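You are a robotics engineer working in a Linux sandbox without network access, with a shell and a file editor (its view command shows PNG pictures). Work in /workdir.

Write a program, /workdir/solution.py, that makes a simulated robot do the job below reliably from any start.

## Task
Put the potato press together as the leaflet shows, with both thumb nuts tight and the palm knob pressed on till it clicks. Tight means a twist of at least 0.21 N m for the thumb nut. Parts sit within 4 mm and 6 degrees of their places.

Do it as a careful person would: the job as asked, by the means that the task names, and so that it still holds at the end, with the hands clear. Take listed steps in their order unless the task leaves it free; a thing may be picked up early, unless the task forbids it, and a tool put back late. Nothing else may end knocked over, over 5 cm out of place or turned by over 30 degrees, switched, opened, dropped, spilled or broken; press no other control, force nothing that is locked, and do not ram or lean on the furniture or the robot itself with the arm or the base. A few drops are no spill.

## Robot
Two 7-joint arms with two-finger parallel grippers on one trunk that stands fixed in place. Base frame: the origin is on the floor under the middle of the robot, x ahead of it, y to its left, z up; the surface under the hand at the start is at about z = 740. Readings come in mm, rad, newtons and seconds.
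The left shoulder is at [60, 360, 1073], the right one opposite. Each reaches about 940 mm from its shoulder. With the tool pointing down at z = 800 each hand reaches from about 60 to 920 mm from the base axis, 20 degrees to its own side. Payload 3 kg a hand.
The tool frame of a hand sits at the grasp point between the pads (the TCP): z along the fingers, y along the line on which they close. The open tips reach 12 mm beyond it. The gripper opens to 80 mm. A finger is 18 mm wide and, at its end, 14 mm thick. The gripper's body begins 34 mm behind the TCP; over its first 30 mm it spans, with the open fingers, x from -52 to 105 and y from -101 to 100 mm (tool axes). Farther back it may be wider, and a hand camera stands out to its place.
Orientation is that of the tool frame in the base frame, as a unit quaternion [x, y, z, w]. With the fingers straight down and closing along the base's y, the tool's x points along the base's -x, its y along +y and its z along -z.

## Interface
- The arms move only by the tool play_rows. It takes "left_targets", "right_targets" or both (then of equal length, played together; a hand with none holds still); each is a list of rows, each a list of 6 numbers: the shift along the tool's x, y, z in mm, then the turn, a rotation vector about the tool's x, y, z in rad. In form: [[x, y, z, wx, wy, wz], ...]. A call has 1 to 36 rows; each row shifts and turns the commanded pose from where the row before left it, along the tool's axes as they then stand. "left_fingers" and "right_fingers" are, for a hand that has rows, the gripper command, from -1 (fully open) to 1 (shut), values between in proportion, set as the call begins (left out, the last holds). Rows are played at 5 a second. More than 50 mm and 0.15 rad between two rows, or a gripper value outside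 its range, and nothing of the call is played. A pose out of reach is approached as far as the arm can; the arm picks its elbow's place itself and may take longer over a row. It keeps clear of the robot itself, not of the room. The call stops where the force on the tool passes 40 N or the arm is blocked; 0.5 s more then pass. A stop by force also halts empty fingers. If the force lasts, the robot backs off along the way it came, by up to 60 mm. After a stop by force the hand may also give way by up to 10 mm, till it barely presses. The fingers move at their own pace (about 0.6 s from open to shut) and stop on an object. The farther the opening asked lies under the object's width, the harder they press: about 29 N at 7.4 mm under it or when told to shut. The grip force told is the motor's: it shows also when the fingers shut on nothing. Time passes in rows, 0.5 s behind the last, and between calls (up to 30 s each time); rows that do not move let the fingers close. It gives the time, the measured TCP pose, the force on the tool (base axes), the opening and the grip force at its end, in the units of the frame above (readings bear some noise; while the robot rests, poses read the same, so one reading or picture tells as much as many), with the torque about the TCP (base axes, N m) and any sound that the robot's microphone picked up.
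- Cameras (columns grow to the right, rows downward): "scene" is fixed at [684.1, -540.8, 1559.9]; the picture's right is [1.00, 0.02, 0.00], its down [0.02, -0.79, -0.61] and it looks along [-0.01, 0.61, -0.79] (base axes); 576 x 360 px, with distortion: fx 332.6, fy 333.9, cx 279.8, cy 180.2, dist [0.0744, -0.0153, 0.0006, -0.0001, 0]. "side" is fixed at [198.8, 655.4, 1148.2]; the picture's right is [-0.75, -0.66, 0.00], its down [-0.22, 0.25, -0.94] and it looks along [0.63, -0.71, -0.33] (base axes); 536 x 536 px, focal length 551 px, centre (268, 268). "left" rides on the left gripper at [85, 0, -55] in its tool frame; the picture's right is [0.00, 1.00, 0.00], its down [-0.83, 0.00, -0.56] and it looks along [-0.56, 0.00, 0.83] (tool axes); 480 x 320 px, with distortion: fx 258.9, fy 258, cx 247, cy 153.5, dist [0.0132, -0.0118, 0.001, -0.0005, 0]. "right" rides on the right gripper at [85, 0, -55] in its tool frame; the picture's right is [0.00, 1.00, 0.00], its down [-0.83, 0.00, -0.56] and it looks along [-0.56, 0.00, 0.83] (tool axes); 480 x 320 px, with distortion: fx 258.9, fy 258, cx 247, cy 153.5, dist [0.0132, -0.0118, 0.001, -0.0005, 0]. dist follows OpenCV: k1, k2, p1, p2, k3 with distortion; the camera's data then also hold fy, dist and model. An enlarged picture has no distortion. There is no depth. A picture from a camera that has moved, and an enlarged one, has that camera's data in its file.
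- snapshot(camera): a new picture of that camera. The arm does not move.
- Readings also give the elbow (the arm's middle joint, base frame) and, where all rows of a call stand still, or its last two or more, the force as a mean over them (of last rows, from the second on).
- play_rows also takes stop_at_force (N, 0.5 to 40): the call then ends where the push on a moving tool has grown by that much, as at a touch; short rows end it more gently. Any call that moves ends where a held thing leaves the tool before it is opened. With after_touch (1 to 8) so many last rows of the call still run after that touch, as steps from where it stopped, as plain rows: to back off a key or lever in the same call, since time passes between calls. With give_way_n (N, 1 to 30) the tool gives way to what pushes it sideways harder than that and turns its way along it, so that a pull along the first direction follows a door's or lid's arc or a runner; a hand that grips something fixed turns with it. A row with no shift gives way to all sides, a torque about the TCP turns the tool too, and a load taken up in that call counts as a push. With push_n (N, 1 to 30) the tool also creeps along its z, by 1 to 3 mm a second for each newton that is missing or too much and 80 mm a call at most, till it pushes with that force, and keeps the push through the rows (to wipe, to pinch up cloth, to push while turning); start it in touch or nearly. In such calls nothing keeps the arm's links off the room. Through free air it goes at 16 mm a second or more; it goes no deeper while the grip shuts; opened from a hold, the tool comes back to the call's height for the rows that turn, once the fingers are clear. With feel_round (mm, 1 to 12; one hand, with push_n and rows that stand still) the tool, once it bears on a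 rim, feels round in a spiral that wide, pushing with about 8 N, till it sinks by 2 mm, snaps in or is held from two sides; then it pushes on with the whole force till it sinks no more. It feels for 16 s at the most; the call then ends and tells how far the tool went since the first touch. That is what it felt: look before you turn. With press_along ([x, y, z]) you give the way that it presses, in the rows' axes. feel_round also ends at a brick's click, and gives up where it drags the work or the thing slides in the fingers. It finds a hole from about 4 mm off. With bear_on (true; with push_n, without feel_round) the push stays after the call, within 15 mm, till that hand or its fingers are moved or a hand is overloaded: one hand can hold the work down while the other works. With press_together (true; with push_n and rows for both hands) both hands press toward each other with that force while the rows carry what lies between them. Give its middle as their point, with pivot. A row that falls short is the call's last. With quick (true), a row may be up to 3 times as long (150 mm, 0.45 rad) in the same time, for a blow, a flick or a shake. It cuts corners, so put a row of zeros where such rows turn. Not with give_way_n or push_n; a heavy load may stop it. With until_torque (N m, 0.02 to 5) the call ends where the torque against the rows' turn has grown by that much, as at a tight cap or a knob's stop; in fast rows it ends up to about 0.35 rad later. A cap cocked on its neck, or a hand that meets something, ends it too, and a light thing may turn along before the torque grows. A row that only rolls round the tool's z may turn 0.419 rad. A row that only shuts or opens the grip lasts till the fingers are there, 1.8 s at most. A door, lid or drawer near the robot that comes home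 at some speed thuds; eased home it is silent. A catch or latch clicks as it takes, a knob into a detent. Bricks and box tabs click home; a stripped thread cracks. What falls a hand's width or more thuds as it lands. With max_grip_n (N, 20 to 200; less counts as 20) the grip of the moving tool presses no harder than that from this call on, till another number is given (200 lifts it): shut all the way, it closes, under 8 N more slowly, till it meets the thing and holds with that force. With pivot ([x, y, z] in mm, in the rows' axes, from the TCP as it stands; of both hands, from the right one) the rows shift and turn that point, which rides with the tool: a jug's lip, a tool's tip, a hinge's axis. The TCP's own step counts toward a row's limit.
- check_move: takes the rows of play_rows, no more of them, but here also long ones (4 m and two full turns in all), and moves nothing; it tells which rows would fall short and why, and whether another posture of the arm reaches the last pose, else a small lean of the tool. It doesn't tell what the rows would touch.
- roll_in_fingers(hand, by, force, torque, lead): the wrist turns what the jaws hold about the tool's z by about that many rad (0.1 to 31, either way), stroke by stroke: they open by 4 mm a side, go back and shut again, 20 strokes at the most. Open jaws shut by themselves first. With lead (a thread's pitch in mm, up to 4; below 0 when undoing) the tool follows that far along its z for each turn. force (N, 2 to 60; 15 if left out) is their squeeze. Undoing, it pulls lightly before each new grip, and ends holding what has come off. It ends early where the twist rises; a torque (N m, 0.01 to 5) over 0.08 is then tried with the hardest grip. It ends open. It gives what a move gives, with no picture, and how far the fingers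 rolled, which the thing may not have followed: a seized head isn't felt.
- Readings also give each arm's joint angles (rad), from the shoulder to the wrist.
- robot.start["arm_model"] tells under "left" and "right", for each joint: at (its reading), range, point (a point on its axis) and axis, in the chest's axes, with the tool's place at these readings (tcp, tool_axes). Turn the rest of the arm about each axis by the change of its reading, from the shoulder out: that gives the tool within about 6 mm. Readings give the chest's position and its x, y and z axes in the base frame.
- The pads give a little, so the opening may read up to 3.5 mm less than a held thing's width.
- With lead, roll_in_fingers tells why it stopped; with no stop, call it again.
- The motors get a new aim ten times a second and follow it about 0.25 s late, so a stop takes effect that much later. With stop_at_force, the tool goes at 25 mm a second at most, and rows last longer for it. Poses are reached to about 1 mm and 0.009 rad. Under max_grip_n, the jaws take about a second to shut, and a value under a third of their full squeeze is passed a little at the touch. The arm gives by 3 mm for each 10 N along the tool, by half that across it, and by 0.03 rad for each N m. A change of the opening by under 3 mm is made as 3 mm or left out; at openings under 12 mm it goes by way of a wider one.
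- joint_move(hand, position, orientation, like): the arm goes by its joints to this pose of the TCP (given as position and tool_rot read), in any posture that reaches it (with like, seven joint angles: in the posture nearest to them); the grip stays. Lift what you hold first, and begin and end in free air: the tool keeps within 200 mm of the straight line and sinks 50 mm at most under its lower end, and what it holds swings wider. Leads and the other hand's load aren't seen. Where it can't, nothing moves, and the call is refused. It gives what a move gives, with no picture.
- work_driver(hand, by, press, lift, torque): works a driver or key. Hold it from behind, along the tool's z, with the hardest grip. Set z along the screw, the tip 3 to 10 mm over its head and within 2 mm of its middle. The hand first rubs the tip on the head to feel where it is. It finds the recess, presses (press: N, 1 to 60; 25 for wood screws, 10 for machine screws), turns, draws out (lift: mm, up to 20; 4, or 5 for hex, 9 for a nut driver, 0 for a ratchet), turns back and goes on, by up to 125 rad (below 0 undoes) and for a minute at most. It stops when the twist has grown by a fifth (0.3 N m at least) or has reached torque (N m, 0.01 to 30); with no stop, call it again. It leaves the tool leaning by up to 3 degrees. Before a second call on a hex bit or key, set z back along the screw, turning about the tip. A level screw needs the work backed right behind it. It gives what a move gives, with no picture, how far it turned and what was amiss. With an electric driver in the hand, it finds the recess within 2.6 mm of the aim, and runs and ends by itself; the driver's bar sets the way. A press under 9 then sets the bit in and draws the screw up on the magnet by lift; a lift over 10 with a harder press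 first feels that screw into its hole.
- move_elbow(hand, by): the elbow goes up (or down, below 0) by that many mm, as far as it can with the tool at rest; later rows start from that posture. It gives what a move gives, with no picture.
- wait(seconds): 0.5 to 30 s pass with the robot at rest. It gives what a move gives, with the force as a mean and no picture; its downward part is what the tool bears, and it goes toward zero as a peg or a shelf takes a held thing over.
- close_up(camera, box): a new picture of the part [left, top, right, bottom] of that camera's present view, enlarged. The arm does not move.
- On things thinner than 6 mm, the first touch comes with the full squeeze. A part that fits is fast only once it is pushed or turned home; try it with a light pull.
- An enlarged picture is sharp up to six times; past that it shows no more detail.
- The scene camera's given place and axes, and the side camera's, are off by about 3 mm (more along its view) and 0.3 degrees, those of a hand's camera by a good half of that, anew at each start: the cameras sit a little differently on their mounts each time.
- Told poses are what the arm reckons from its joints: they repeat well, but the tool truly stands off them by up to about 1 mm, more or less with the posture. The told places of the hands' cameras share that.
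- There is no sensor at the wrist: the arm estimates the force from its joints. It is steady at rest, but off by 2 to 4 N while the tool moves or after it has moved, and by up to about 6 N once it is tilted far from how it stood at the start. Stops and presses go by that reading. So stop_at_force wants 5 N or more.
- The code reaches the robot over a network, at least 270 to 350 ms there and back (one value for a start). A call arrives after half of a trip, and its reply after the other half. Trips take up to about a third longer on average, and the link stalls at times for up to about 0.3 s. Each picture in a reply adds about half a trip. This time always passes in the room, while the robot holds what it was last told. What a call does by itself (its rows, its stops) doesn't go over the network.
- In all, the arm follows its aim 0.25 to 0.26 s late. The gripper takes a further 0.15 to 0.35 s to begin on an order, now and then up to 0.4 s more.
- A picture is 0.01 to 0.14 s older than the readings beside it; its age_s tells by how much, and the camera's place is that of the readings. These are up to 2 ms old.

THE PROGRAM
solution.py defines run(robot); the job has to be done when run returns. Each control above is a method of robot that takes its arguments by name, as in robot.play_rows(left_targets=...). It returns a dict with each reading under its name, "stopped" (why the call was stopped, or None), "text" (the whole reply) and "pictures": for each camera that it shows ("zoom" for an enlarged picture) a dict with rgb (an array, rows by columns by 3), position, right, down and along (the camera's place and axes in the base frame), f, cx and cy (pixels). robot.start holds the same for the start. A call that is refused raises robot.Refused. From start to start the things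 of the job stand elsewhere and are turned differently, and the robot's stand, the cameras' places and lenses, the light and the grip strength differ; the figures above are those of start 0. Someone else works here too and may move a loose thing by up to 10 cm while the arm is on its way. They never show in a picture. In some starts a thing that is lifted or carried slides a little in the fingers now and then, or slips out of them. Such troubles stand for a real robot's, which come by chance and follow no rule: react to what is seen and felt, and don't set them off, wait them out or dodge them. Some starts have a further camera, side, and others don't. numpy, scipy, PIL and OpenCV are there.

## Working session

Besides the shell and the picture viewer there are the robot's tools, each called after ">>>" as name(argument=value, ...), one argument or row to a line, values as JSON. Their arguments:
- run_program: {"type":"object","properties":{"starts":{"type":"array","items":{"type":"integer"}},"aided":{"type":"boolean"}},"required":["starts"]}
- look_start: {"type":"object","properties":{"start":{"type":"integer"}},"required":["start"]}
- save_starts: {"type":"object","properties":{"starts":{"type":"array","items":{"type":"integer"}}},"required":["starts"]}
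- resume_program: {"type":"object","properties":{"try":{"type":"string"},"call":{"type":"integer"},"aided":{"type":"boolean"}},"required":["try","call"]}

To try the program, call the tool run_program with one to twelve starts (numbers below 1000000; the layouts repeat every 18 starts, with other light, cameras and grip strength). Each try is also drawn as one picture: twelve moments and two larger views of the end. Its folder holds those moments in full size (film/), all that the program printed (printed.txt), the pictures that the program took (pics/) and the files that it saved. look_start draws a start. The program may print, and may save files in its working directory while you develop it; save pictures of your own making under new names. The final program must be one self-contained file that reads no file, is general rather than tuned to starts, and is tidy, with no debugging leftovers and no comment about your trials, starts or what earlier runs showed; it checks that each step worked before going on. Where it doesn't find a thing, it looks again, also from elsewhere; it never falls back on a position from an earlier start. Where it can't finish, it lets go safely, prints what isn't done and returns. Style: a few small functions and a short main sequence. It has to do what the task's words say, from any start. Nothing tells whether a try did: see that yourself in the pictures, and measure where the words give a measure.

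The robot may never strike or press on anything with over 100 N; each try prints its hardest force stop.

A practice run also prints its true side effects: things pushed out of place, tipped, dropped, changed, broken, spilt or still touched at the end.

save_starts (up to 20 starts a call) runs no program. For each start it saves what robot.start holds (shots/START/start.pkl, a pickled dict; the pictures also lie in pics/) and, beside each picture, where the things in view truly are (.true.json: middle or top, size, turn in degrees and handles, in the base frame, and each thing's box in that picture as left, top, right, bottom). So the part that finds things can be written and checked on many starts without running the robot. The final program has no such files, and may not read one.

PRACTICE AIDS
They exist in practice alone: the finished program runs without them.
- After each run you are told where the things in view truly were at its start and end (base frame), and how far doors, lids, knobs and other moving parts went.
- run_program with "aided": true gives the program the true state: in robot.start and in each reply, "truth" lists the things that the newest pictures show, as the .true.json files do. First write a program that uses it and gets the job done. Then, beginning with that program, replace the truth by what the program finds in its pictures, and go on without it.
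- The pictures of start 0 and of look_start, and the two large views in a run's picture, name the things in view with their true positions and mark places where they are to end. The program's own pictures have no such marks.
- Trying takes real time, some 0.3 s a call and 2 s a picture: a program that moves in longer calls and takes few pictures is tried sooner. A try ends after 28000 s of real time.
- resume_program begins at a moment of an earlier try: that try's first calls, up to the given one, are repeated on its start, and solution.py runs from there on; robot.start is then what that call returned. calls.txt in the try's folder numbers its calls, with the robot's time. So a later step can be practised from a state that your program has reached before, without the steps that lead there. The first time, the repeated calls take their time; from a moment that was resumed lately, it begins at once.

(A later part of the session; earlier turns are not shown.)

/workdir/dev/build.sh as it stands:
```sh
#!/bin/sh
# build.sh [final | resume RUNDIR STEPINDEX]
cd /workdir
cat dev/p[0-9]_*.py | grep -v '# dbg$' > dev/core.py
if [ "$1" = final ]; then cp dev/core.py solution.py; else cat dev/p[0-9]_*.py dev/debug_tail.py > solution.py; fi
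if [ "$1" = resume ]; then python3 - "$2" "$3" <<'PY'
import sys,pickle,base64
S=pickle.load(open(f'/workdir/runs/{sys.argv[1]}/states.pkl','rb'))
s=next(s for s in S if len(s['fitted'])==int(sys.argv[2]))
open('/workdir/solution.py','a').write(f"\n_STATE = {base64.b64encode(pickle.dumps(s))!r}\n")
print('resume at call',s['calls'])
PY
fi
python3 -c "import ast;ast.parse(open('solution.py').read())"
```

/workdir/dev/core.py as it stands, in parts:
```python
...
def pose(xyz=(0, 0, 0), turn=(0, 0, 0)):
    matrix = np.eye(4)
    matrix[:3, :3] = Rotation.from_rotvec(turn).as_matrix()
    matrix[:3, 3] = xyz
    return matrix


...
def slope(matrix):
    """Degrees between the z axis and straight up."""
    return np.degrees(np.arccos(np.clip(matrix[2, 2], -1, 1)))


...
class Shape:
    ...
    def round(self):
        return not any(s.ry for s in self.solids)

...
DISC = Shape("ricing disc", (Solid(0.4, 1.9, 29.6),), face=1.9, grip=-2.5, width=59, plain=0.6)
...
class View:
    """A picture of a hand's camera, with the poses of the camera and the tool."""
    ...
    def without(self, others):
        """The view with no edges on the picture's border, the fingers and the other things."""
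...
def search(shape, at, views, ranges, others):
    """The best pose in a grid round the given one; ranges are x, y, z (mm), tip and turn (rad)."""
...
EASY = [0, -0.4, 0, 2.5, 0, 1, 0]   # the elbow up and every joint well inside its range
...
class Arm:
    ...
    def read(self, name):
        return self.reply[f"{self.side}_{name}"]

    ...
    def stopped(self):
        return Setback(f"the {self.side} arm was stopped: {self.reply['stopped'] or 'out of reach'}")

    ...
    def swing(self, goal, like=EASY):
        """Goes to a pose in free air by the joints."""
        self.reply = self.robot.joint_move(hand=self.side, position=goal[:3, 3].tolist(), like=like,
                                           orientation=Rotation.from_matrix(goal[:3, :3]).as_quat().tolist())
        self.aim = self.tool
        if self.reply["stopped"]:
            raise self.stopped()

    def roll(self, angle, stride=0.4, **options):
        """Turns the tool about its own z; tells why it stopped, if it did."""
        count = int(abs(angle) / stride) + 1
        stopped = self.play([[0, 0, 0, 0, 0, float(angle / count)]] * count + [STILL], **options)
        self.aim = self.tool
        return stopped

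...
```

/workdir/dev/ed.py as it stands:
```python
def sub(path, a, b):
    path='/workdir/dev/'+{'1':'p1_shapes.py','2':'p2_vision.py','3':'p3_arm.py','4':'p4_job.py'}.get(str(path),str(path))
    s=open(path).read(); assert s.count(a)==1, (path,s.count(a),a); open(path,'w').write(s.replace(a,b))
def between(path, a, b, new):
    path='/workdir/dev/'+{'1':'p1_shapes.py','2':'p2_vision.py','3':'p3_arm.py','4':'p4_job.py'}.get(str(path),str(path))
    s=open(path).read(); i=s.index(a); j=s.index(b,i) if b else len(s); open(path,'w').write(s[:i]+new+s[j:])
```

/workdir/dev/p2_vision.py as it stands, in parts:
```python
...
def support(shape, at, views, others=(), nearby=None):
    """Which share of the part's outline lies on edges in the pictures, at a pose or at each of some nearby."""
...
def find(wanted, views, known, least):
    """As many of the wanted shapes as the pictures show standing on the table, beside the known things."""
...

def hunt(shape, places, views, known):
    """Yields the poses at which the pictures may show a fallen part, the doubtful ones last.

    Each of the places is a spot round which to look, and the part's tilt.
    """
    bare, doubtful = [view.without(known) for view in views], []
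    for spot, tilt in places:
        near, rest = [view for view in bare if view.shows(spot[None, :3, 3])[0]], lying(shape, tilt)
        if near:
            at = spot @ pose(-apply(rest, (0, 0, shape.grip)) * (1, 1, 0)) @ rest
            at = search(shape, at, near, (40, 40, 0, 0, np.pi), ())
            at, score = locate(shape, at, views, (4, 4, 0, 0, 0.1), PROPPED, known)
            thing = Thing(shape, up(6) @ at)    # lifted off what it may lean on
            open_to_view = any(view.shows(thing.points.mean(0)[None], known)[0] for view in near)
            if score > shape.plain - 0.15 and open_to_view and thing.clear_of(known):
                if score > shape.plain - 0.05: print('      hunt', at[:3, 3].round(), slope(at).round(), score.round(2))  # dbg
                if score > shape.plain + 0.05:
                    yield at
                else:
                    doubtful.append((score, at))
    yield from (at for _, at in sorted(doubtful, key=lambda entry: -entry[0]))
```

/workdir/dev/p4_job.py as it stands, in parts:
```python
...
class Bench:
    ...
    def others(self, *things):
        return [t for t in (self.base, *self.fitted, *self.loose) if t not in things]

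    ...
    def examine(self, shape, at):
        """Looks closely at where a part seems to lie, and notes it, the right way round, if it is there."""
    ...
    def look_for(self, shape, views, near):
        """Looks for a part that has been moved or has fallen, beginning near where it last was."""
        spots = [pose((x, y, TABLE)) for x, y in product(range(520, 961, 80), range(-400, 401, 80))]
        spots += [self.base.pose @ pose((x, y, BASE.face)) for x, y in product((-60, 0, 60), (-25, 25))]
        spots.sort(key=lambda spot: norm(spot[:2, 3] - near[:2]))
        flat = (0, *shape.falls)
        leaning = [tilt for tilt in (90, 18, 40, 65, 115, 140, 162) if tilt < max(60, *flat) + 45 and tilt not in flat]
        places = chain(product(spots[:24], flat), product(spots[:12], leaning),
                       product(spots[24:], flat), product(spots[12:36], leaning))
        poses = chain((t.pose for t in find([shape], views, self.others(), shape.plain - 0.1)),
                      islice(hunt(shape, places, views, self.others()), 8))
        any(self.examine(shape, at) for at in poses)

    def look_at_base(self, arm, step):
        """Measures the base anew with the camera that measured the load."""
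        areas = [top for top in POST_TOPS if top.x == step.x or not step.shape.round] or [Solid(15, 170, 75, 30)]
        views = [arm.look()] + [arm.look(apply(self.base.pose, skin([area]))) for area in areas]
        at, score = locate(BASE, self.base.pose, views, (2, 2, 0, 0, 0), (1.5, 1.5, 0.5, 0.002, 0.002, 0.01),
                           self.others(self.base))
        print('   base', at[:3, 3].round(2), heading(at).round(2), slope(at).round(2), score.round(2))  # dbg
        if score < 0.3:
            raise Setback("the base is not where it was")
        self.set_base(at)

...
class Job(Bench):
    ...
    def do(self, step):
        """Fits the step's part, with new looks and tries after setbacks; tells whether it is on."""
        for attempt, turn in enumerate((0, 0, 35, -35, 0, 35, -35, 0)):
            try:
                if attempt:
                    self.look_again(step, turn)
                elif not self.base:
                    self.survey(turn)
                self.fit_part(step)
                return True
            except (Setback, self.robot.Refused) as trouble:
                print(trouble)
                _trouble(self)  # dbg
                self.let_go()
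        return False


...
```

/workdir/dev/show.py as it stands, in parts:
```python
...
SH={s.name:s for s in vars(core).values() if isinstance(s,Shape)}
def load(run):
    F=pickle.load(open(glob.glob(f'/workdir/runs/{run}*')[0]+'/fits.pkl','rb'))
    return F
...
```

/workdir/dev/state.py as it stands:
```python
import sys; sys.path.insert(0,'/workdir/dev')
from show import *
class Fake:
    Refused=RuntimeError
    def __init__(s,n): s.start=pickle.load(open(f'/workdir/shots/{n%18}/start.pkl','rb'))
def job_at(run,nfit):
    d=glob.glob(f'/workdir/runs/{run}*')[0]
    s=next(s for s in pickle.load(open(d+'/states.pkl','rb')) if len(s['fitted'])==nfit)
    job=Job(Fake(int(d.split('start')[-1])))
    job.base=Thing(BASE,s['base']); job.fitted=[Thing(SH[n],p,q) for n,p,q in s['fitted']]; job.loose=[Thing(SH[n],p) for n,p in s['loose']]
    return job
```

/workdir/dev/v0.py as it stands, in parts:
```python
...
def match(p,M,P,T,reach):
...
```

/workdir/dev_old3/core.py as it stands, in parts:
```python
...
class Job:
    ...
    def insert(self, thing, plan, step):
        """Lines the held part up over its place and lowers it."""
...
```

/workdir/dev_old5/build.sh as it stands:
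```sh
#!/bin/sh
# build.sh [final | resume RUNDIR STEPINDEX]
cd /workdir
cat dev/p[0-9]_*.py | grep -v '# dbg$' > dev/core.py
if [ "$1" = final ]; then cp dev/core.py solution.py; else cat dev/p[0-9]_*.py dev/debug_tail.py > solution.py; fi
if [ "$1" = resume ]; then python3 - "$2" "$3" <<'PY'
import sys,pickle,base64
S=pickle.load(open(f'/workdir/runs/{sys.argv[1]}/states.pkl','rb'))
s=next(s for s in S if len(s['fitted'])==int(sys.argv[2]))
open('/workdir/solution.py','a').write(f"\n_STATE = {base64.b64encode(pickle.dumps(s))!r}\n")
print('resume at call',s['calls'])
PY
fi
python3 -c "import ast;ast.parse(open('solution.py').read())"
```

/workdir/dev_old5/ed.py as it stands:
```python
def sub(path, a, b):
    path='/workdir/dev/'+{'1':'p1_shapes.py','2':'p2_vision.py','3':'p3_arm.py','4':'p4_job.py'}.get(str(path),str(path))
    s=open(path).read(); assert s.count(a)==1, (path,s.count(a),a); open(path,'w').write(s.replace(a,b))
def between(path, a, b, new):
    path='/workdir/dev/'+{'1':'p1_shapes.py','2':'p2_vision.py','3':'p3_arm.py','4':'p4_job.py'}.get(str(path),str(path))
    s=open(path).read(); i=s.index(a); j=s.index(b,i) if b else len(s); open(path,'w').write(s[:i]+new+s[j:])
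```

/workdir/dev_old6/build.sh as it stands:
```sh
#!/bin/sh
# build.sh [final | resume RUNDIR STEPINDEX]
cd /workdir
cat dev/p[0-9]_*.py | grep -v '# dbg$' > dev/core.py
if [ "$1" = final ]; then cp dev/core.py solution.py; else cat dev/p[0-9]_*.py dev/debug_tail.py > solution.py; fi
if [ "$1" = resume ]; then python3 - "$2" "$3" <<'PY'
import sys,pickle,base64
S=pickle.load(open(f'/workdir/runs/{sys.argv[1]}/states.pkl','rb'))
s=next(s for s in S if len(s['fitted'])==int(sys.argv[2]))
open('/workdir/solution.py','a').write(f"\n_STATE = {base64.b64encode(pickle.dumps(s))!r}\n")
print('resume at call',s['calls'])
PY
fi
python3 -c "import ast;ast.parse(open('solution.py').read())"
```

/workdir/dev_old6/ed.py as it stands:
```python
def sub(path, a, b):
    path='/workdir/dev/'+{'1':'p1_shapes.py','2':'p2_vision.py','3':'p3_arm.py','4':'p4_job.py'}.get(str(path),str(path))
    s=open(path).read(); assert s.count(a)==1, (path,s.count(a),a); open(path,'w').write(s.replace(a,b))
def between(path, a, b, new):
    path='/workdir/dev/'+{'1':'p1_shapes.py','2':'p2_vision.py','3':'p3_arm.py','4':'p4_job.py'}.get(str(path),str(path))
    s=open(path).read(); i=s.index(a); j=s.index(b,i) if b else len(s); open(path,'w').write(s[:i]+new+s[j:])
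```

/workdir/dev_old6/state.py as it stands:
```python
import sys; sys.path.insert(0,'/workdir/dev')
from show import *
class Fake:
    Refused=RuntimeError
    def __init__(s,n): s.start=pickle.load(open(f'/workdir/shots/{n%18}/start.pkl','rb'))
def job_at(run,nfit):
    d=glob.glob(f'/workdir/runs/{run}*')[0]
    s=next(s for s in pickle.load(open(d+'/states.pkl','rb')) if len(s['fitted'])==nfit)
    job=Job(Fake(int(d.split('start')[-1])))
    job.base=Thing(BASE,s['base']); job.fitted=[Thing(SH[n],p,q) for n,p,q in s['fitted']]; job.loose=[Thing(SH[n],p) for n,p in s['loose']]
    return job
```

```bash
cd /workdir && cat dev/sum.sh && python3 - <<'EOF'
import glob,re
for d in sorted(glob.glob('runs/031_start*')):
    L=open(d+'/printed.txt').read().split('\n')
    step=None; seq=[]; out=[]
    for l in L+['END x time 0 call 0']:
        m=re.match(r'^([a-zA-Z][a-zA-Z ]+) (-?\w+) time .* call',l)
        if m:
            if step:
                s=' '.join(seq)
                if '"' in s or s.count('B')>1 or 'nut' in step or 'knob' in step or 'bar' in step or 'cradle' in step: out.append(f"  {step.split()[-1]}: {s}")
            step=m.group(1); seq=[]
        elif l.startswith('   base'): seq.append('B'+l.split()[-1])
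        elif l.startswith('   pick'): seq.append('P')
        elif l.startswith('   roll'): seq.append('R'+'!'*('stopped' in l))
        elif l.startswith('   wrench'): seq.append('w'+(re.search(r'row (\d+)',l).group(1) if 'stopped' in l else '-'))
        elif l.startswith('   HEARD'): seq.append('<'+l[9:].split(' time')[0][:22]+'>')
        elif l.startswith('   drag '): seq.append('DRAG')
        elif l.startswith('   taken'): seq.append('HANDOVER')
        elif l.startswith('   down') or l.startswith('   feel'):
            v=[float(x) for x in re.search(r'\[(.*?)\]',l).group(1).split()]
            seq.append(f"{l[3]}{v[2]:.0f}{'!' if 'stopped' in l else ''}")
        elif l.strip() and not l.startswith((' ','lens','survey')): seq.append('"'+l[:60]+'"')
    print(d[5:]); print('\n'.join(out))
EOF
```

```text
#!/bin/sh
# short account of each try of a batch: sum.sh 022
for d in /workdir/runs/$1_*; do echo "== $(basename $d)"; grep -v '^ *$' $d/printed.txt | awk -v w=${W:-170} '
/^[a-z]+ [a-z]+ -?[0-9]+ time/ {step=$2 " " $3; next}
/INJECTED|drag|^the |^no |^there|Traceback|Error|!! truth|aside|taken|Not fitted|is put together|crack|SHORT|on base/ { if (step!="") {print " [" step "]"; step=""}; sub(/^ +/,""); sub(/the (left|right) arm was stopped: /,""); if ($0!="injected") print "    " substr($0,1,w) }'; done
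031_start79
  cradle: P B0.68 d58
  bar: P B0.67 d146
  nut: P B0.81 d165 R R w- R! w5 w5 w2
  nut: P B0.82 d165! R R w- R! w2 w4 w3
  knob: P "the palm knob is not where it was" P B0.79 <snap> d166! "The potato press is put together."
031_start80
  cradle: P B0.64 d58
  bar: P B0.64 d146
  nut: P B0.84 d165 R R w- R! w2 w2 w2
  nut: P P B0.8 d165 R R w- R! w3 w4 w3
  knob: P B0.69 <snap> d168! "The potato press is put together."
031_start81
  cup: P "the left arm was stopped: stopped in row 4 (left hand): the " P B0.75 d10
  cradle: P B0.7 d58
  bar: P B0.74 d146
  nut: P B0.83 d166! R R R! w2 w2 w3
  nut: P B0.77 d168 R R R! w3 w2 w2
  knob: P B0.85 <snap> d169! "The potato press is put together."
031_start82
  cradle: P B0.61 d58
  disc: P "the left arm was stopped: stopped in row 5 (left hand): the " P "the left arm was stopped: stopped in row 8 (left hand): the " "the ricing disc is not to be seen" P B0.72 d72
  bar: P B0.63 d170! d146
  nut: P "the thumb nut is not where it was" P "the right arm was stopped: stopped in row 12 (right hand): t" P B0.83 d165! R R R! w3 w3 w6
  nut: P "the right arm was stopped: stopped in row 5 (right hand): th" P P B0.81 d165 R R w- R! w5 w2 w2
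  ring: P "the buffer ring is not in the hand" P B0.85 d166
  knob: P "the right arm was stopped: stopped in row 8 (right hand): th" P B0.84 <snap> d167! "The potato press is put together."
031_start83
  cradle: P B0.67 d58
  disc: P "the left arm was stopped: stopped in row 7 (left hand): the " "the ricing disc is not to be seen" "the ricing disc is not to be seen" "the ricing disc is not to be seen" "the ricing disc is not to be seen" "the ricing disc is not to be seen" P P "the ricing disc is not in the hand" P B0.75 d72
  bar: P B0.62 d146
  nut: P "the right arm was stopped: stopped in row 9 (right hand): th" P <thud> "the right arm was stopped: stopped in row 8 (right hand): th" P HANDOVER P B0.84 d168! R R R! w2 w2 w3
  nut: P B0.83 d165 R R R! w3 w7 w4
  knob: P B0.84 <snap> d168! "The potato press is put together."
031_start84
  cradle: P B0.64 d58
  bar: P B0.66 d146
  nut: P B0.78 d165 R R w- R! w4 w2 w3
  nut: P P B0.81 d165! R R w- R! w2 w2 w2
  knob: P B0.8 <snap> d167! "The potato press is put together."
031_start85
  cup: P "the mash cup is not where it was" P B0.82 d10
  cradle: P B0.64 d58
  bar: P B0.62 d170! d170! B0.64 d169! d146
  nut: P B0.81 d169! d166 R R R w4 w3 w4
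  nut: P P B0.83 d166 R R R! w2 w4 w4
  knob: P "the right arm was stopped: stopped in row 12 (right hand): t" P B0.8 <snap> d164! "The potato press is put together."
031_start86
  sleeve: P "the right arm was stopped: stopped in row 4 (right hand): th" P HANDOVER "it found no way there; nothing moved" P B0.78 d98
  cradle: P B0.65 d58
  bar: P B0.7 d168! d147
  nut: P B0.81 d165! R R w- R! w5 w11 w3
  nut: P P "the left arm was stopped: stopped in row 4 (left hand): the " P B0.83 d165 R R R! w5 w2 w4
  knob: P B0.8 <snap> d163! "The potato press is put together."
031_start87
  sleeve: P <thud> "the right arm was stopped: stopped in row 15 (right hand): t" P "the spacer sleeve is not where it was" P B0.74 d116! d101
  cradle: P B0.71 d58
  bar: P "the right arm was stopped: stopped in row 4 (right hand): th" P B0.63 d170! d170! B0.62 d170! d170! f146!
  nut: P B0.82 d165 R R w- R! w2 w2 w3
  nut: P P B0.8 d165 R R w- R! w2 w4 w2
  knob: P B0.84 <snap> d167! "The potato press is put together."
031_start94
  cradle: P B0.7 d58
  bar: P B0.63 d147
  nut: P P B0.76 d165! R R R! w2 w3 w3
  nut: P B0.84 d166! R R R! w3 w2 w2
  knob: P B0.84 <snap> d168! "The potato press is put together."
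```

```bash
cd /workdir && sed -n '/^ricing disc 0/,/^hopper tube/p' runs/031_start83/printed.txt | grep -v '!! truth' | cut -c1-230; echo; sed -n '/^ricing disc 0/,/^hopper tube/p' runs/031_start82/printed.txt | grep -v '!! truth' | cut -c1-200
```

```text
ricing disc 0 time 288.6 call 119
   pick left [570.8 189.5 769.5] -40.0 tilt -0.0 cost 12.7
   seen [ 0.02 -1.06  0.  ] 0.74 [ 0.2  0.5  0.1  2.2 -0.1  0.4 -0.3]
   grip 56.8 42.5 [ 1.39 -0.14 -0.03] 0.81 bias [-0.  0.  0.] [-0. -0. -0.]
the left arm was stopped: stopped in row 7 (left hand): the held thing left the tool; the commanded pose is now the measured one
   !! at 313.7 call 128 [('right', [430.0, -420.0, 1060.0], 79.9, {'time': 299.7}), ('left', [622.0, 143.0, 857.0], 0.0, {'stopped': 'stopped in row 7 (left hand): the held thing left the tool; the comman', 'time': 313.7})]
survey leaflet [836.  61.] 0.94 bar [551.  31.] 0.92 knob [ 633. -231.] 0.90 nut [530. -97.] 0.89 nut [ 699. -152.] 0.86 tube [765. 320.] 0.69 ring [ 770. -278.] 0.76 plunger [593. 348.] 0.66 rest [571. 189.] 0.00
   examine [([594.0, 351.0, 755.0], 12, 0.47, 297)] #29
   backdrop 0.04 False
      hunt [598. 162. 749.] 16.0 0.55
      hunt [563.  90. 763.] 64.0 0.62
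      hunt [483. 164. 770.] 95.0 0.95
   examine [([478.0, 161.0, 775.0], 95, 0.23, -259), ([476.0, 160.0, 773.0], 85, 0.22, -270)] #31
   backdrop 0.02 False
      hunt [483.  68. 768.] 92.0 0.82
   examine [([481.0, 64.0, 772.0], 94, 0.26, -195), ([479.0, 63.0, 770.0], 86, 0.24, -235)] #33
   backdrop 0.31 False
      hunt [807. 203. 765.] 40.0 0.59
      hunt [483. 250. 771.] 94.0 0.95
   examine [([482.0, 249.0, 766.0], 101, 0.29, -118), ([479.0, 251.0, 766.0], 79, 0.29, -129)] #35
   backdrop 0.43 False
      hunt [481. 201. 766.] 85.0 0.95
   examine [([479.0, 205.0, 765.0], 79, 0.4, 98), ([482.0, 195.0, 766.0], 101, 0.39, 91)] #37
   backdrop 0.57 False
      hunt [562.  15. 766.] 64.0 0.72
   examine [([558.0, 10.0, 762.0], 67, 0.47, 255), ([561.0, 9.0, 763.0], 113, 0.47, 252)] #39
   backdrop 0.08 False
      hunt [802.  75. 763.] 61.0 0.86
   examine [([797.0, 74.0, 773.0], 63, 0.3, -89), ([798.0, 73.0, 774.0], 117, 0.3, -98)] #41
   backdrop 0.51 False
      hunt [789.  79. 787.] 61.0 0.62
      hunt [483. -39. 770.] 93.0 0.87
   examine [([484.0, -33.0, 768.0], 96, 0.29, -134), ([483.0, -35.0, 765.0], 85, 0.33, -48)] #43
   backdrop 0.45 False
      hunt [788. -15. 780.] 62.0 0.57
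      hunt [795. -39. 765.] 63.0 0.66
   examine [([796.0, -38.0, 766.0], 66, 0.36, 18), ([799.0, -37.0, 764.0], 114, 0.36, 25)] #45
   backdrop 0.32 False
the ricing disc is not to be seen
   !! at 624.7 call 208 [('right', [741.0, -63.0, 975.0], 79.9, {'time': 624.7}), ('left', [430.0, 420.0, 1060.0], 79.9, {'time': 567.8})]
survey leaflet [836.  61.] 0.94 bar [551.  31.] 0.92 knob [ 633. -231.] 0.90 nut [530. -97.] 0.89 nut [ 699. -152.] 0.86 tube [765. 320.] 0.69 ring [ 770. -278.] 0.76 plunger [593. 348.] 0.66 rest [571. 189.] 0.00
   examine [([595.0, 347.0, 761.0], 20, 0.38, 75)] #46
   backdrop 0.06 False
      hunt [485. 142. 769.] 93.0 0.93
   examine [([480.0, 137.0, 771.0], 94, 0.22, -275), ([477.0, 138.0, 773.0], 86, 0.23, -252)] #48
   backdrop 0.19 False
      hunt [695.  57. 786.] 97.0 0.56
      hunt [485. 123. 769.] 94.0 0.93
   examine [([479.0, 120.0, 774.0], 95, 0.22, -280), ([477.0, 118.0, 773.0], 84, 0.22, -277)] #50
   backdrop 0.23 False
      hunt [483. 197. 769.] 87.0 0.93
   examine [([480.0, 190.0, 765.0], 79, 0.39, 88), ([482.0, 202.0, 766.0], 101, 0.39, 91)] #52
   backdrop 0.57 False
      hunt [559.  36. 766.] 73.0 0.77
   examine [([556.0, 31.0, 766.0], 71, 0.3, -83), ([558.0, 33.0, 769.0], 113, 0.32, -47)] #54
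   backdrop 0.0 False
      hunt [692.  -1. 785.] 95.0 0.58
      hunt [800.  65. 766.] 65.0 0.74
   examine [([797.0, 56.0, 769.0], 68, 0.22, -152), ([800.0, 56.0, 767.0], 112, 0.22, -151)] #56
   backdrop 0.27 False
      hunt [483. -43. 769.] 86.0 0.92
   examine [([482.0, -37.0, 768.0], 86, 0.31, -95), ([484.0, -37.0, 769.0], 95, 0.3, -118)] #58
   backdrop 0.45 False
      hunt [807. -11. 775.] 39.0 0.59
      hunt [791. -11. 779.] 65.0 0.58
      hunt [796. -39. 764.] 67.0 0.73
   examine [([796.0, -37.0, 765.0], 67, 0.29, -95), ([798.0, -38.0, 766.0], 113, 0.28, -99)] #60
   backdrop 0.27 False
      hunt [485. 364. 768.] 93.0 0.95
   examine [([483.0, 366.0, 768.0], 97, 0.19, -351), ([481.0, 360.0, 767.0], 82, 0.19, -337)] #62
   backdrop 0.51 False
the ricing disc is not to be seen
   !! at 947.2 call 287 [('right', [430.0, -420.0, 1060.0], 79.9, {'time': 930.7}), ('left', [425.0, 364.0, 975.0], 79.9, {'time': 947.2})]
survey leaflet [836.  61.] 0.94 bar [551.  31.] 0.92 knob [ 633. -231.] 0.90 nut [530. -97.] 0.89 nut [ 699. -152.] 0.86 tube [765. 320.] 0.69 ring [ 770. -278.] 0.76 plunger [593. 348.] 0.66 rest [571. 189.] 0.00
   examine [([587.0, 348.0, 761.0], 8, 0.4, 125)] #63
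   backdrop 0.12 False
      hunt [483. 116. 769.] 87.0 0.89
   examine [([477.0, 112.0, 773.0], 85, 0.23, -258), ([480.0, 110.0, 773.0], 95, 0.22, -268)] #65
   backdrop 0.26 False
      hunt [485.  36. 769.] 93.0 0.96
   examine [([485.0, 30.0, 766.0], 95, 0.36, 15), ([483.0, 30.0, 766.0], 85, 0.36, 22)] #67
   backdrop 0.51 False
      hunt [485. 231. 770.] 92.0 0.97
   examine [([482.0, 230.0, 767.0], 100, 0.28, -134), ([480.0, 233.0, 767.0], 81, 0.23, -249)] #69
   backdrop 0.52 False
      hunt [800. 100. 768.] 64.0 0.7
   examine [([798.0, 96.0, 772.0], 68, 0.18, -246), ([799.0, 97.0, 773.0], 115, 0.13, -315)] #71
   backdrop 0.23 False
      hunt [796.  96. 776.] 63.0 0.65
   examine [([796.0, 94.0, 777.0], 64, 0.24, -192), ([795.0, 91.0, 784.0], 118, 0.27, -157)] #73
   backdrop 0.4 False
      hunt [485.  36. 769.] 93.0 0.96
   examine [([483.0, 39.0, 771.0], 93, 0.32, -66), ([481.0, 31.0, 772.0], 87, 0.32, -59)] #75
   backdrop 0.47 False
      hunt [484.  27. 764.] 86.0 0.89
   examine [([481.0, 31.0, 770.0], 86, 0.36, 21), ([483.0, 22.0, 770.0], 94, 0.36, 16)] #77
   backdrop 0.53 False
      hunt [796.  63. 775.] 63.0 0.64
      hunt [794. -36. 769.] 64.0 0.55
      hunt [486. 276. 769.] 93.0 0.95
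   examine [([482.0, 271.0, 766.0], 100, 0.23, -255), ([479.0, 272.0, 766.0], 78, 0.29, -115)] #79
   backdrop 0.43 False
the ricing disc is not to be seen
   !! at 1233.3 call 364 [('right', [430.0, -420.0, 1060.0], 79.9, {'time': 977.1}), ('left', [426.0, 288.0, 975.0], 79.9, {'time': 1233.3})]
survey leaflet [836.  61.] 0.94 bar [551.  31.] 0.92 knob [ 633. -231.] 0.90 nut [530. -97.] 0.89 nut [ 699. -152.] 0.86 tube [765. 320.] 0.69 ring [ 770. -278.] 0.76 plunger [593. 348.] 0.66 rest [571. 189.] 0.00
   examine [([595.0, 347.0, 761.0], 19, 0.39, 116)] #80
   backdrop 0.08 False
      hunt [598. 162. 748.] 16.0 0.57
      hunt [563.  87. 762.] 64.0 0.63
      hunt [483. 165. 770.] 93.0 0.94
   examine [([482.0, 163.0, 767.0], 100, 0.39, 75), ([480.0, 161.0, 767.0], 80, 0.38, 73)] #82
   backdrop 0.5 False
      hunt [484. 185. 764.] 80.0 0.63
      hunt [483.  67. 768.] 92.0 0.8
   examine [([481.0, 62.0, 771.0], 94, 0.24, -226), ([479.0, 63.0, 772.0], 86, 0.25, -205)] #84
   backdrop 0.3 False
      hunt [808. 198. 764.] 40.0 0.58
      hunt [483. 218. 769.] 95.0 0.95
   examine [([481.0, 212.0, 765.0], 102, 0.4, 107), ([479.0, 212.0, 765.0], 78, 0.4, 99)] #86
   backdrop 0.54 False
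      hunt [484. 196. 764.] 80.0 0.63
      hunt [562.  34. 765.] 64.0 0.72
   examine [([558.0, 28.0, 762.0], 67, 0.44, 188), ([562.0, 27.0, 762.0], 112, 0.3, -82)] #88
   backdrop 0.06 False
      hunt [801.  75. 763.] 62.0 0.84
   examine [([800.0, 67.0, 764.0], 66, 0.19, -200), ([798.0, 73.0, 774.0], 117, 0.3, -92)] #90
   backdrop 0.51 False
      hunt [792.  86. 782.] 61.0 0.6
      hunt [483. -24. 770.] 93.0 0.9
   examine [([484.0, -19.0, 770.0], 95, 0.31, -93), ([481.0, -23.0, 770.0], 85, 0.31, -89)] #92
   backdrop 0.49 False
      hunt [483. 310. 768.] 95.0 0.95
   examine [([482.0, 305.0, 765.0], 102, 0.23, -242), ([479.0, 307.0, 765.0], 77, 0.28, -140)] #94
   backdrop 0.42 False
      hunt [819. 152. 765.] 58.0 0.73
   examine [([827.0, 147.0, 759.0], 61, 0.29, -89), ([829.0, 143.0, 761.0], 119, 0.3, -77)] #96
   backdrop 0.02 False
the ricing disc is not to be seen
   !! at 1543.6 call 445 [('right', [430.0, -420.0, 1060.0], 79.9, {'time': 1502.8}), ('left', [762.0, 168.0, 975.0], 79.9, {'time': 1543.6})]
survey leaflet [836.  61.] 0.94 bar [551.  31.] 0.92 knob [ 633. -231.] 0.90 nut [530. -97.] 0.89 nut [ 699. -152.] 0.86 tube [765. 320.] 0.69 ring [ 770. -278.] 0.76 plunger [593. 348.] 0.66 rest [571. 189.] 0.00
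   examine [([587.0, 348.0, 762.0], 7, 0.41, 151)] #97
   backdrop 0.13 False
      hunt [697.  70. 773.] 97.0 0.6
      hunt [486. 186. 768.] 93.0 0.93
   examine [([482.0, 188.0, 765.0], 100, 0.39, 88), ([480.0, 192.0, 765.0], 80, 0.39, 88)] #99
   backdrop 0.57 False
      hunt [486. 120. 769.] 93.0 0.92
   examine [([480.0, 116.0, 774.0], 95, 0.24, -243), ([478.0, 116.0, 773.0], 85, 0.23, -256)] #101
   backdrop 0.27 False
      hunt [483. 197. 770.] 87.0 0.92
   examine [([480.0, 195.0, 765.0], 79, 0.39, 91), ([482.0, 191.0, 765.0], 101, 0.39, 88)] #103
   backdrop 0.57 False
      hunt [560.  32. 765.] 74.0 0.71
   examine [([557.0, 28.0, 766.0], 69, 0.3, -84), ([559.0, 29.0, 767.0], 113, 0.31, -65)] #105
   backdrop 0.04 False
      hunt [692.  -4. 785.] 96.0 0.59
      hunt [801.  65. 765.] 66.0 0.74
   examine [([798.0, 57.0, 766.0], 69, 0.22, -153), ([799.0, 57.0, 769.0], 112, 0.2, -172)] #107
   backdrop 0.26 False
      hunt [486. -43. 769.] 93.0 0.93
   examine [([486.0, -36.0, 764.0], 95, 0.34, -25), ([482.0, -47.0, 769.0], 86, 0.29, -128)] #109
   backdrop 0.41 False
      hunt [807. -11. 775.] 38.0 0.59
      hunt [790. -11. 780.] 65.0 0.59
      hunt [796. -35. 765.] 66.0 0.77
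   examine [([797.0, -28.0, 766.0], 66, 0.39, 74), ([798.0, -34.0, 767.0], 114, 0.38, 55)] #111
   backdrop 0.32 False
      hunt [485. 363. 769.] 93.0 0.94
   examine [([483.0, 359.0, 768.0], 98, 0.19, -336), ([480.0, 366.0, 768.0], 82, 0.19, -346)] #113
   backdrop 0.47 False
the ricing disc is not to be seen
   !! at 1899.4 call 526 [('right', [429.0, -420.0, 1060.0], 79.9, {'time': 1882.8}), ('left', [424.0, 362.0, 975.0], 79.9, {'time': 1899.4})]
survey leaflet [836.  61.] 0.94 bar [551.  31.] 0.92 knob [ 633. -231.] 0.90 nut [530. -97.] 0.89 nut [ 699. -152.] 0.86 tube [765. 320.] 0.69 ring [ 770. -278.] 0.76 plunger [593. 348.] 0.66 rest [571. 189.] 0.00
   examine [([595.0, 347.0, 762.0], 20, 0.38, 97)] #114
   backdrop 0.07 False
      hunt [601. 164. 751.] 22.0 0.71
   examine [([601.0, 163.0, 750.0], 22, 0.75, 1037)] #115
   backdrop -0.0 True
   pick left [604.2 161.  759.3] -60.0 tilt 20.0 cost 6.6
   seen [ 0.08 -1.31  0.  ] 0.71 [ 0.4  0.7 -0.   1.8 -0.1  1.1 -0.7]
   grip 57.4 43.1 [-1.42 -0.01 -0.51] 0.73 bias [-0. -0.  0.] [ 0. -0.  0.]
   pick left [700.  220.  749.5] -80.0 tilt -0.0 cost 12.4
   seen [ 1.06 -0.59 -0.  ] 0.76 [ 0.1  0.8  0.1  1.8 -0.1  0.6 -1.1]
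the ricing disc is not in the hand
   !! at 2043.4 call 577 [('right', [430.0, -420.0, 1060.0], 79.9, {'time': 1929.5}), ('left', [702.0, 220.0, 755.0], 0.0, {'time': 2043.4})]
survey leaflet [836.  61.] 0.94 bar [551.  31.] 0.92 knob [ 633. -231.] 0.90 nut [530. -97.] 0.89 nut [ 699. -152.] 0.86 tube [765. 320.] 0.69 ring [ 770. -278.] 0.76 plunger [593. 348.] 0.66 rest [571. 189.] 0.00
   examine [([587.0, 348.0, 760.0], 7, 0.41, 156)] #120
   backdrop 0.13 False
      hunt [677. 216. 741.] 4.0 0.71
   examine [([677.0, 216.0, 740.0], 2, 0.87, 1405)] #121
   backdrop 0.05 True
   pick left [677.3 215.5 749.5] 0.0 tilt 0.0 cost 12.0
   seen [ 0.64 -0.34 -0.  ] 0.89 [ 0.3  0.7 -0.1  1.8  0.1  0.6  0.2]
   grip 57.4 43.1 [-1.58 -0.05  0.23] 0.88 bias [ 0.   0.  -0.1] [-0.  0.  0.]
   held [ 0.    0.   -0.06] [ 0.  0. -0.] 0.73 57.4 #126
   base [750.49  29.41 740.03] 87.13 0.04 0.75
   down [ 0.3 -0.1 71.7] [-0.3, -1.8, -0.9] {'time': 2159.6}
   let go {'time': 2161.6}
   check [-0.  -1.4 -1.8] 0.1 0.99 #128
hopper tube 0 time 2167.0 call 631

ricing disc 0 time 285.2 call 116
   pick left [697.4 231.5 769.5] -60.0 tilt -0.0 cost 15.4
   seen [ 0.31 -1.74 -0.  ] 0.67 [ 0.2  0.7  0.   1.8 -0.   0.6 -0.8]
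   grip 57.8 28.9 [-1.48  0.23  0.15] 0.69 bias [ 0.  0. -0.] [0. 0. 0.]
the left arm was stopped: stopped in row 5 (left hand): the held thing left the tool; the commanded pose is now the measured one
   !! at 309.2 call 125 [('right', [430.0, -420.0, 1060.0], 79.9, {'time': 294.2}), ('left', [705.0, 200.0, 815.0], 0.0, {'stopped': 'stopped in row 5 (left hand): the held thing left the tool; the co
survey leaflet [840. -16.] 0.95 bar [ 574. -203.] 0.93 knob [ 734. -272.] 0.87 nut [ 572. -294.] 0.84 tube [742. 337.] 0.70 nut [ 910. -314.] 0.65 ring [ 641. -138.] 0.75 plunger [582. 168.] 0.67 rest
   examine [([701.0, 232.0, 760.0], 2, 0.87, 1397)] #30
   backdrop 0.03 True
   pick left [701.3 232.1 769.5] 15.0 tilt 0.0 cost 15.8
   seen [ 0.88  0.13 -0.  ] 0.66 [ 0.2  0.7 -0.   1.8  0.   0.6  0.4]
   grip 57.8 29.0 [-1.51  0.1   0.23] 0.77 bias [ 0.  -0.  -0.1] [ 0.  0. -0.]
the left arm was stopped: stopped in row 8 (left hand): the held thing left the tool; the commanded pose is now the measured one
   !! at 398.6 call 162 [('right', [430.0, -419.0, 1061.0], 79.9, {'time': 341.2}), ('left', [726.0, 137.0, 897.0], 3.1, {'stopped': 'stopped in row 8 (left hand): the held thing left the tool; the co
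survey leaflet [840. -16.] 0.95 bar [ 574. -203.] 0.93 knob [ 734. -272.] 0.87 nut [ 572. -294.] 0.84 tube [742. 337.] 0.70 nut [ 910. -314.] 0.65 ring [ 641. -138.] 0.75 plunger [582. 168.] 0.67 rest
   examine [([585.0, 166.0, 757.0], 11, 0.37, 60)] #35
   backdrop 0.05 False
      hunt [716. 171. 739.] 5.0 0.57
      hunt [716. 171. 739.] 5.0 0.57
      hunt [816.  46. 761.] 63.0 0.56
      hunt [796. -54. 780.] 61.0 0.56
      hunt [814.  26. 762.] 62.0 0.59
      hunt [926. 200. 758.] 70.0 0.92
   examine [([929.0, 200.0, 757.0], 71, 0.37, 22), ([934.0, 199.0, 757.0], 110, 0.4, 78)] #37
   backdrop 0.11 False
      hunt [486. 164. 769.] 93.0 0.94
   examine [([485.0, 165.0, 769.0], 94, 0.19, -329), ([483.0, 168.0, 768.0], 86, 0.19, -336)] #39
   backdrop 0.76 False
      hunt [486. 125. 769.] 93.0 0.93
   examine [([481.0, 126.0, 770.0], 94, 0.24, -238), ([479.0, 125.0, 769.0], 86, 0.23, -248)] #41
   backdrop 0.55 False
      hunt [930. 201. 759.] 71.0 0.91
   examine [([936.0, 201.0, 758.0], 71, 0.37, 26), ([936.0, 199.0, 759.0], 110, 0.38, 55)] #43
   backdrop 0.1 False
      hunt [487. 205. 769.] 93.0 0.93
   examine [([485.0, 206.0, 769.0], 94, 0.19, -351), ([483.0, 200.0, 769.0], 86, 0.18, -359)] #45
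   backdrop 0.67 False
      hunt [487. -44. 769.] 94.0 0.93
   examine [([485.0, -40.0, 769.0], 94, 0.31, -85), ([483.0, -40.0, 769.0], 86, 0.31, -81)] #47
   backdrop 0.46 False
      hunt [487. -36. 766.] 81.0 0.57
   examine [([810.0, 24.0, 765.0], 64, 0.16, -225), ([813.0, 22.0, 763.0], 116, 0.16, -224)] #49
   backdrop 0.41 False
   examine [([483.0, -38.0, 768.0], 86, 0.32, -63), ([485.0, -38.0, 768.0], 94, 0.32, -62)] #51
   backdrop 0.46 False
the ricing disc is not to be seen
   !! at 709.5 call 246 [('right', [440.0, -72.0, 974.0], 79.9, {'time': 709.5}), ('left', [430.0, 420.0, 1060.0], 79.9, {'time': 691.2})]
survey leaflet [840. -16.] 0.95 bar [ 574. -203.] 0.93 knob [ 734. -272.] 0.87 nut [ 572. -294.] 0.84 tube [742. 337.] 0.70 nut [ 910. -314.] 0.65 ring [ 641. -138.] 0.75 plunger [582. 168.] 0.67 rest
   examine [([584.0, 167.0, 759.0], 10, 0.38, 92)] #52
   backdrop 0.06 False
      hunt [716. 170. 740.] 3.0 0.71
   examine [([716.0, 170.0, 740.0], 2, 0.84, 1328)] #53
   backdrop -0.01 True
   pick left [715.6 170.  749.5] -60.0 tilt 0.0 cost 14.0
   seen [ 0.5  -1.29 -0.  ] 0.74 [ 0.3  0.8 -0.   1.6  0.   0.7 -0.8]
   grip 57.6 28.5 [-2.33  0.12  0.23] 0.85 bias [ 0. -0. -0.] [-0.  0.  0.]
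   held [ 0.    0.   -0.01] [-0.  0.  0.] 0.82 57.6 #58
   base [760.59  -7.08 739.88] 84.67 0.03 0.72
   down [-0.   0.2 72.2] [0.1, 0.8, 2.1] {'time': 822.1}
   let go {'time': 824.0}
   check [-0.9 -1.5 -1.3] 0.4 0.98 #60
hopper tube 0 time 829.2 call 300
```

```bash
cd /workdir/dev && python3 - <<'EOF'
from ed import *
between(2, 'def hunt(shape, places, views, known):', '    bare, doubtful', '''def hunt(shape, places, views, known, backdrop):
    """Yields the poses at which the pictures may show a fallen part, the doubtful ones last.

    Each of the places is a spot round which to look, and the part's tilt. Edges that the backdrop
    shows too speak against a pose.
    """
''')
sub(2, '''                if score > shape.plain - 0.05: print('      hunt', at[:3, 3].round(), slope(at).round(), score.round(2))  # dbg
''', '''                score -= 0.6 * support(shape, at, backdrop)
                if score > shape.plain - 0.1: print('      hunt', at[:3, 3].round(), slope(at).round(), score.round(2))  # dbg
''')
between(4, '        places = chain(product(spots[:24], flat)', '    def look_at_base', '''        rounds = (product(spots[:24], flat), product(spots[:12], leaning),
                  product(spots[24:], flat), product(spots[12:36], leaning))
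        hunts = (islice(hunt(shape, places, views, self.others(), self.backdrop), 3) for places in rounds)
        finds = (t.pose for t in find([shape], views, self.others(), shape.plain - 0.1))
        any(self.examine(shape, at) for at in chain(finds, *hunts))

''')
sub(4, "enumerate((0, 0, 35, -35, 0, 35, -35, 0))", "enumerate((0, *(0, 35, -35) * 3))")
EOF
cd /workdir; sed -n '/^def hunt/,$p' dev/p2_vision.py | tail -22; awk '/^spacer sleeve/{n++} n>=1' runs/031_start86/printed.txt | sed -n '1,/^mash cup/p' | grep -v '!! truth' | cut -c1-200 | head -40
```

```text
    """Yields the poses at which the pictures may show a fallen part, the doubtful ones last.

    Each of the places is a spot round which to look, and the part's tilt. Edges that the backdrop
    shows too speak against a pose.
    """
    bare, doubtful = [view.without(known) for view in views], []
    for spot, tilt in places:
        near, rest = [view for view in bare if view.shows(spot[None, :3, 3])[0]], lying(shape, tilt)
        if near:
            at = spot @ pose(-apply(rest, (0, 0, shape.grip)) * (1, 1, 0)) @ rest
            at = search(shape, at, near, (40, 40, 0, 0, np.pi), ())
            at, score = locate(shape, at, views, (4, 4, 0, 0, 0.1), PROPPED, known)
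            thing = Thing(shape, up(6) @ at)    # lifted off what it may lean on
            open_to_view = any(view.shows(thing.points.mean(0)[None], known)[0] for view in near)
            if score > shape.plain - 0.15 and open_to_view and thing.clear_of(known):
                score -= 0.6 * support(shape, at, backdrop)
                if score > shape.plain - 0.1: print('      hunt', at[:3, 3].round(), slope(at).round(), score.round(2))  # dbg
                if score > shape.plain + 0.05:
                    yield at
                else:
                    doubtful.append((score, at))
    yield from (at for _, at in sorted(doubtful, key=lambda entry: -entry[0]))
spacer sleeve -70 time 0 call 0
lens right [ 0.48 -0.38  0.  ] [-0.7 -0.9  3.2] [764.83  -4.12 740.  ] 91.13 0.79
lens left [-1.25  1.58  2.  ] [ 2.   0.1 -1.9] [764.27  -4.94 740.  ] 91.11 0.78
survey leaflet [839. -20.] 0.96 bar [553.  -0.] 0.93 knob [ 667. -233.] 0.92 sleeve [558. 178.] 0.90 sleeve [606.  99.] 0.90 nut [ 521. -190.] 0.90 nut [ 731. -269.] 0.84 cradle [644. -21.] 0.81 tube 
   pick right [557.5 177.5 782.8] 65.0 tilt -6.0 cost 5.9
   seen [ 0.81  0.81 -0.  ] 0.85 [ 0.6  0.9  0.3  1.5 -0.3  0.7 -0.2]
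   grip 21.1 30.4 [-0.96  1.2   0.04] 0.76 bias [-0.4 -0.   0.7] [-0.1 -1.4 -0. ]
the right arm was stopped: stopped in row 4 (right hand): the held thing left the tool; the commanded pose is now the measured one
   !! at 125.3 call 40 [('right', [563.0, 173.0, 814.0], 0.0, {'stopped': 'stopped in row 4 (right hand): the held thing left the tool; the comma', 'time': 125.3}), ('left', [429.0, 420.0, 1060.0], 80
survey leaflet [839. -20.] 0.96 bar [553.  -0.] 0.93 knob [ 667. -233.] 0.92 sleeve [606.  99.] 0.90 nut [ 521. -190.] 0.90 nut [ 731. -269.] 0.84 cradle [644. -21.] 0.81 tube [662. 330.] 0.72 cup [85
      hunt [571. 176. 751.] 89.0 0.86
   examine [([571.0, 175.0, 751.0], 89, 0.86, 910), ([612.0, 166.0, 751.0], 91, 0.86, 959)] #6
   backdrop -0.0 True
   pick left [583.8 173.  756.8] -13.0 tilt -12.0 cost 3.1
   seen [ 0.58 -0.36  0.  ] 0.84 [ 0.2  0.5  0.1  2.3  0.2  0.1 -0.1]
   grip 20.7 30.4 [ 0.06  0.18 -0.8 ] 0.68 bias [0.1 0.  0.1] [ 0.  -0.2 -0. ]
   held [0.12 0.01 0.46] [ 0.  -0.1 -0. ] 0.77 20.7 #11
   taken 20.8 [-0.3, -1.5, 1.5] [0.8, -0.2, -1.2] #11
it found no way there; nothing moved
   !! at 229.7 call 84 [('right', [580.0, -43.0, 1060.0], 20.8, {'time': 223.0}), ('left', [430.0, 420.0, 1060.0], 35.8, {'time': 229.7})]
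survey leaflet [839. -20.] 0.96 bar [553.  -0.] 0.93 knob [ 667. -233.] 0.92 sleeve [606.  99.] 0.90 nut [ 521. -190.] 0.90 nut [ 731. -269.] 0.84 cradle [644. -21.] 0.81 tube [662. 330.] 0.72 cup [85
   examine [([539.0, 160.0, 740.0], 0, 0.94, 1270)] #12
   backdrop 0.03 True
   pick right [538.7 159.8 782.8] 65.0 tilt -6.0 cost 5.9
   seen [0.54 1.48 0.  ] 0.89 [ 0.6  0.8  0.3  1.6 -0.3  0.6 -0.1]
   grip 20.8 30.0 [-1.56  1.1   0.02] 0.78 bias [-0.4  0.   0.8] [ 0.1 -1.4 -0. ]
   held [ 0.13 -0.05 -0.08] [ 0.   0.1 -0. ] 0.87 20.8 #17
   base [764.73  -4.3  740.01] 91.18 0.05 0.78
   down [-69.6  -0.2  97.8] [-0.6, -0.1, 2.7] {'time': 352.1}
   let go {'time': 353.9}
   check [ 0.3 -1.4 -1.7] 0.4 0.89 #19
spacer sleeve 70 time 358.7 call 138
   pick left [605.8  98.8 782.8] -5.0 tilt -6.0 cost 6.6
   seen [ 0.69 -0.7   0.  ] 0.84 [ 0.3  0.6  0.2  2.1 -0.3  0.4  0.6]
   grip 21.1 30.0 [0.08 0.13 0.14] 0.7 bias [-0.1  0.   0.5] [ 0.2 -1.7  0. ]
   held [ 0.06  0.14 -0.23] [0.4 0.5 0. ] 0.78 21.0 #23
   base [764.1   -4.85 740.08] 91.09 0.1 0.79
   down [69.3 -0.3 98.8] [1.9, -3.2, 0.9] {'time': 394.1}
   let go {'time': 395.9}
   check [-0.8 -0.7 -2. ] 0.4 0.87 #25
```

```bash
cd /workdir/dev && python3 - <<'EOF'
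from ed import *
between(3, '    def swing(self, goal, like=EASY):', '    def roll(self', '''    def swing(self, goal, tries=3):
        """Goes to a pose in free air by the joints; a way there is not always found at once."""
        try:
            self.reply = self.robot.joint_move(hand=self.side, position=goal[:3, 3].tolist(), like=EASY,
                                               orientation=Rotation.from_matrix(goal[:3, :3]).as_quat().tolist())
        except self.robot.Refused:
            if tries == 1:
                raise
            return self.swing(goal, tries - 1)
        self.aim = self.tool
        if self.reply["stopped"]:
            raise self.stopped()

''')
EOF
cd /workdir && grep -n "swing(" dev/p[34]*.py | grep like; dev/build.sh && cat > dev/hunt_test.py <<'EOF'
import sys,time; sys.path.insert(0,'/workdir/dev')
from state import *
run,nfit,k,name,x,y=sys.argv[1],int(sys.argv[2]),int(sys.argv[3]),sys.argv[4],float(sys.argv[5]),float(sys.argv[6])
d=glob.glob(f'/workdir/runs/{run}*')[0]
K=pickle.load(open(d+'/kept.pkl','rb'))
first=job_at(run,1); job=job_at(run,nfit)
job.backdrop=[View(*v).without(first.others()) for v in K[0][2]]
shape=next(s for n,s in SH.items() if name in n)
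lost=min((t for t in job.loose if t.shape is shape),key=lambda t:norm(t.pose[:2,3]-(x,y))); job.loose.remove(lost)
t0=time.time()
job.examine=lambda shape,at: print(f'  {time.time()-t0:.0f}s',at[:3,3].round(),slope(at).round(),support(shape,at,views,job.others()).round(2),support(shape,at,job.backdrop).round(2))
views=[View(*v) for v in K[k][2]]
job.look_for(shape,views,np.array([x,y,0]))
EOF
(python3 dev/hunt_test.py 031_start83 4 1 disc 622 143 > /tmp/a.txt & python3 dev/hunt_test.py 031_start82 4 2 disc 726 137 > /tmp/b.txt; wait); cat /tmp/a.txt; echo; cat /tmp/b.txt
```

```text
  1s [593. 346. 760.] 0.0 0.57 0.07
  48s [562.  15. 766.] 64.0 0.72 0.12
  48s [807. 203. 765.] 40.0 0.59 0.02
  48s [483.  68. 768.] 92.0 0.82 0.42
  109s [819. 153. 766.] 58.0 0.73 0.02
  148s [483. -39. 770.] 93.0 0.87 0.47
  148s [483. -39. 770.] 93.0 0.87 0.47

  1s [580. 161. 760.] 0.0 0.58 0.08
  6s [716. 171. 739.] 5.0 0.57 -0.01
  6s [716. 171. 739.] 5.0 0.57 -0.01
  57s [715. 169. 744.] 5.0 0.54 -0.01
  57s [716. 171. 746.] 10.0 0.46 -0.01
  57s [824. 158. 765.] 65.0 0.46 0.14
  111s [926. 200. 758.] 70.0 0.92 0.08
  119s [486. 164. 769.] 93.0 0.94 0.41
  126s [486. 125. 769.] 93.0 0.93 0.46
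```

```bash
cd /workdir/dev && python3 - <<'EOF'
from ed import *
sub(4, '''        flat = (0, *shape.falls)
        leaning = [tilt for tilt in (90, 18, 40, 65, 115, 140, 162) if tilt < max(60, *flat) + 45 and tilt not in flat]
''', '''        flat = (0, *shape.falls)
        steepest = 40 if shape is DISC else max(60, *flat) + 45     # edge on, the disc fits any straight line
        leaning = [tilt for tilt in (90, 18, 40, 65, 115, 140, 162) if tilt <= steepest and tilt not in flat]
''')
sub(4, "self.others(), self.backdrop), 3) for", "self.others(), self.backdrop), 4) for")
EOF
cd /workdir && dev/build.sh && (python3 dev/hunt_test.py 031_start83 4 1 disc 622 143 > /tmp/a.txt & python3 dev/hunt_test.py 031_start83 4 2 disc 622 143 > /tmp/b.txt; wait); cat /tmp/a.txt; echo; cat /tmp/b.txt
```

```text
  2s [593. 346. 760.] 0.0 0.57 0.07
  23s [807. 203. 765.] 40.0 0.59 0.02
  23s [598. 162. 749.] 16.0 0.55 0.0
  72s [812. 208. 760.] 41.0 0.56 0.03
  72s [806. -40. 770.] 39.0 0.67 0.2
  72s [808. 215. 763.] 40.0 0.55 0.01
  72s [811. 194. 761.] 40.0 0.55 0.02

  2s [589. 343. 760.] 0.0 0.58 0.08
  25s [811. 196. 761.] 42.0 0.51 0.03
  25s [566. 140. 758.] 41.0 0.46 -0.04
  77s [806. -36. 772.] 40.0 0.68 0.14
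  77s [807. -11. 775.] 39.0 0.59 0.08
  77s [806. -46. 772.] 40.0 0.6 0.11
  77s [809. 202. 763.] 42.0 0.52 0.03
```

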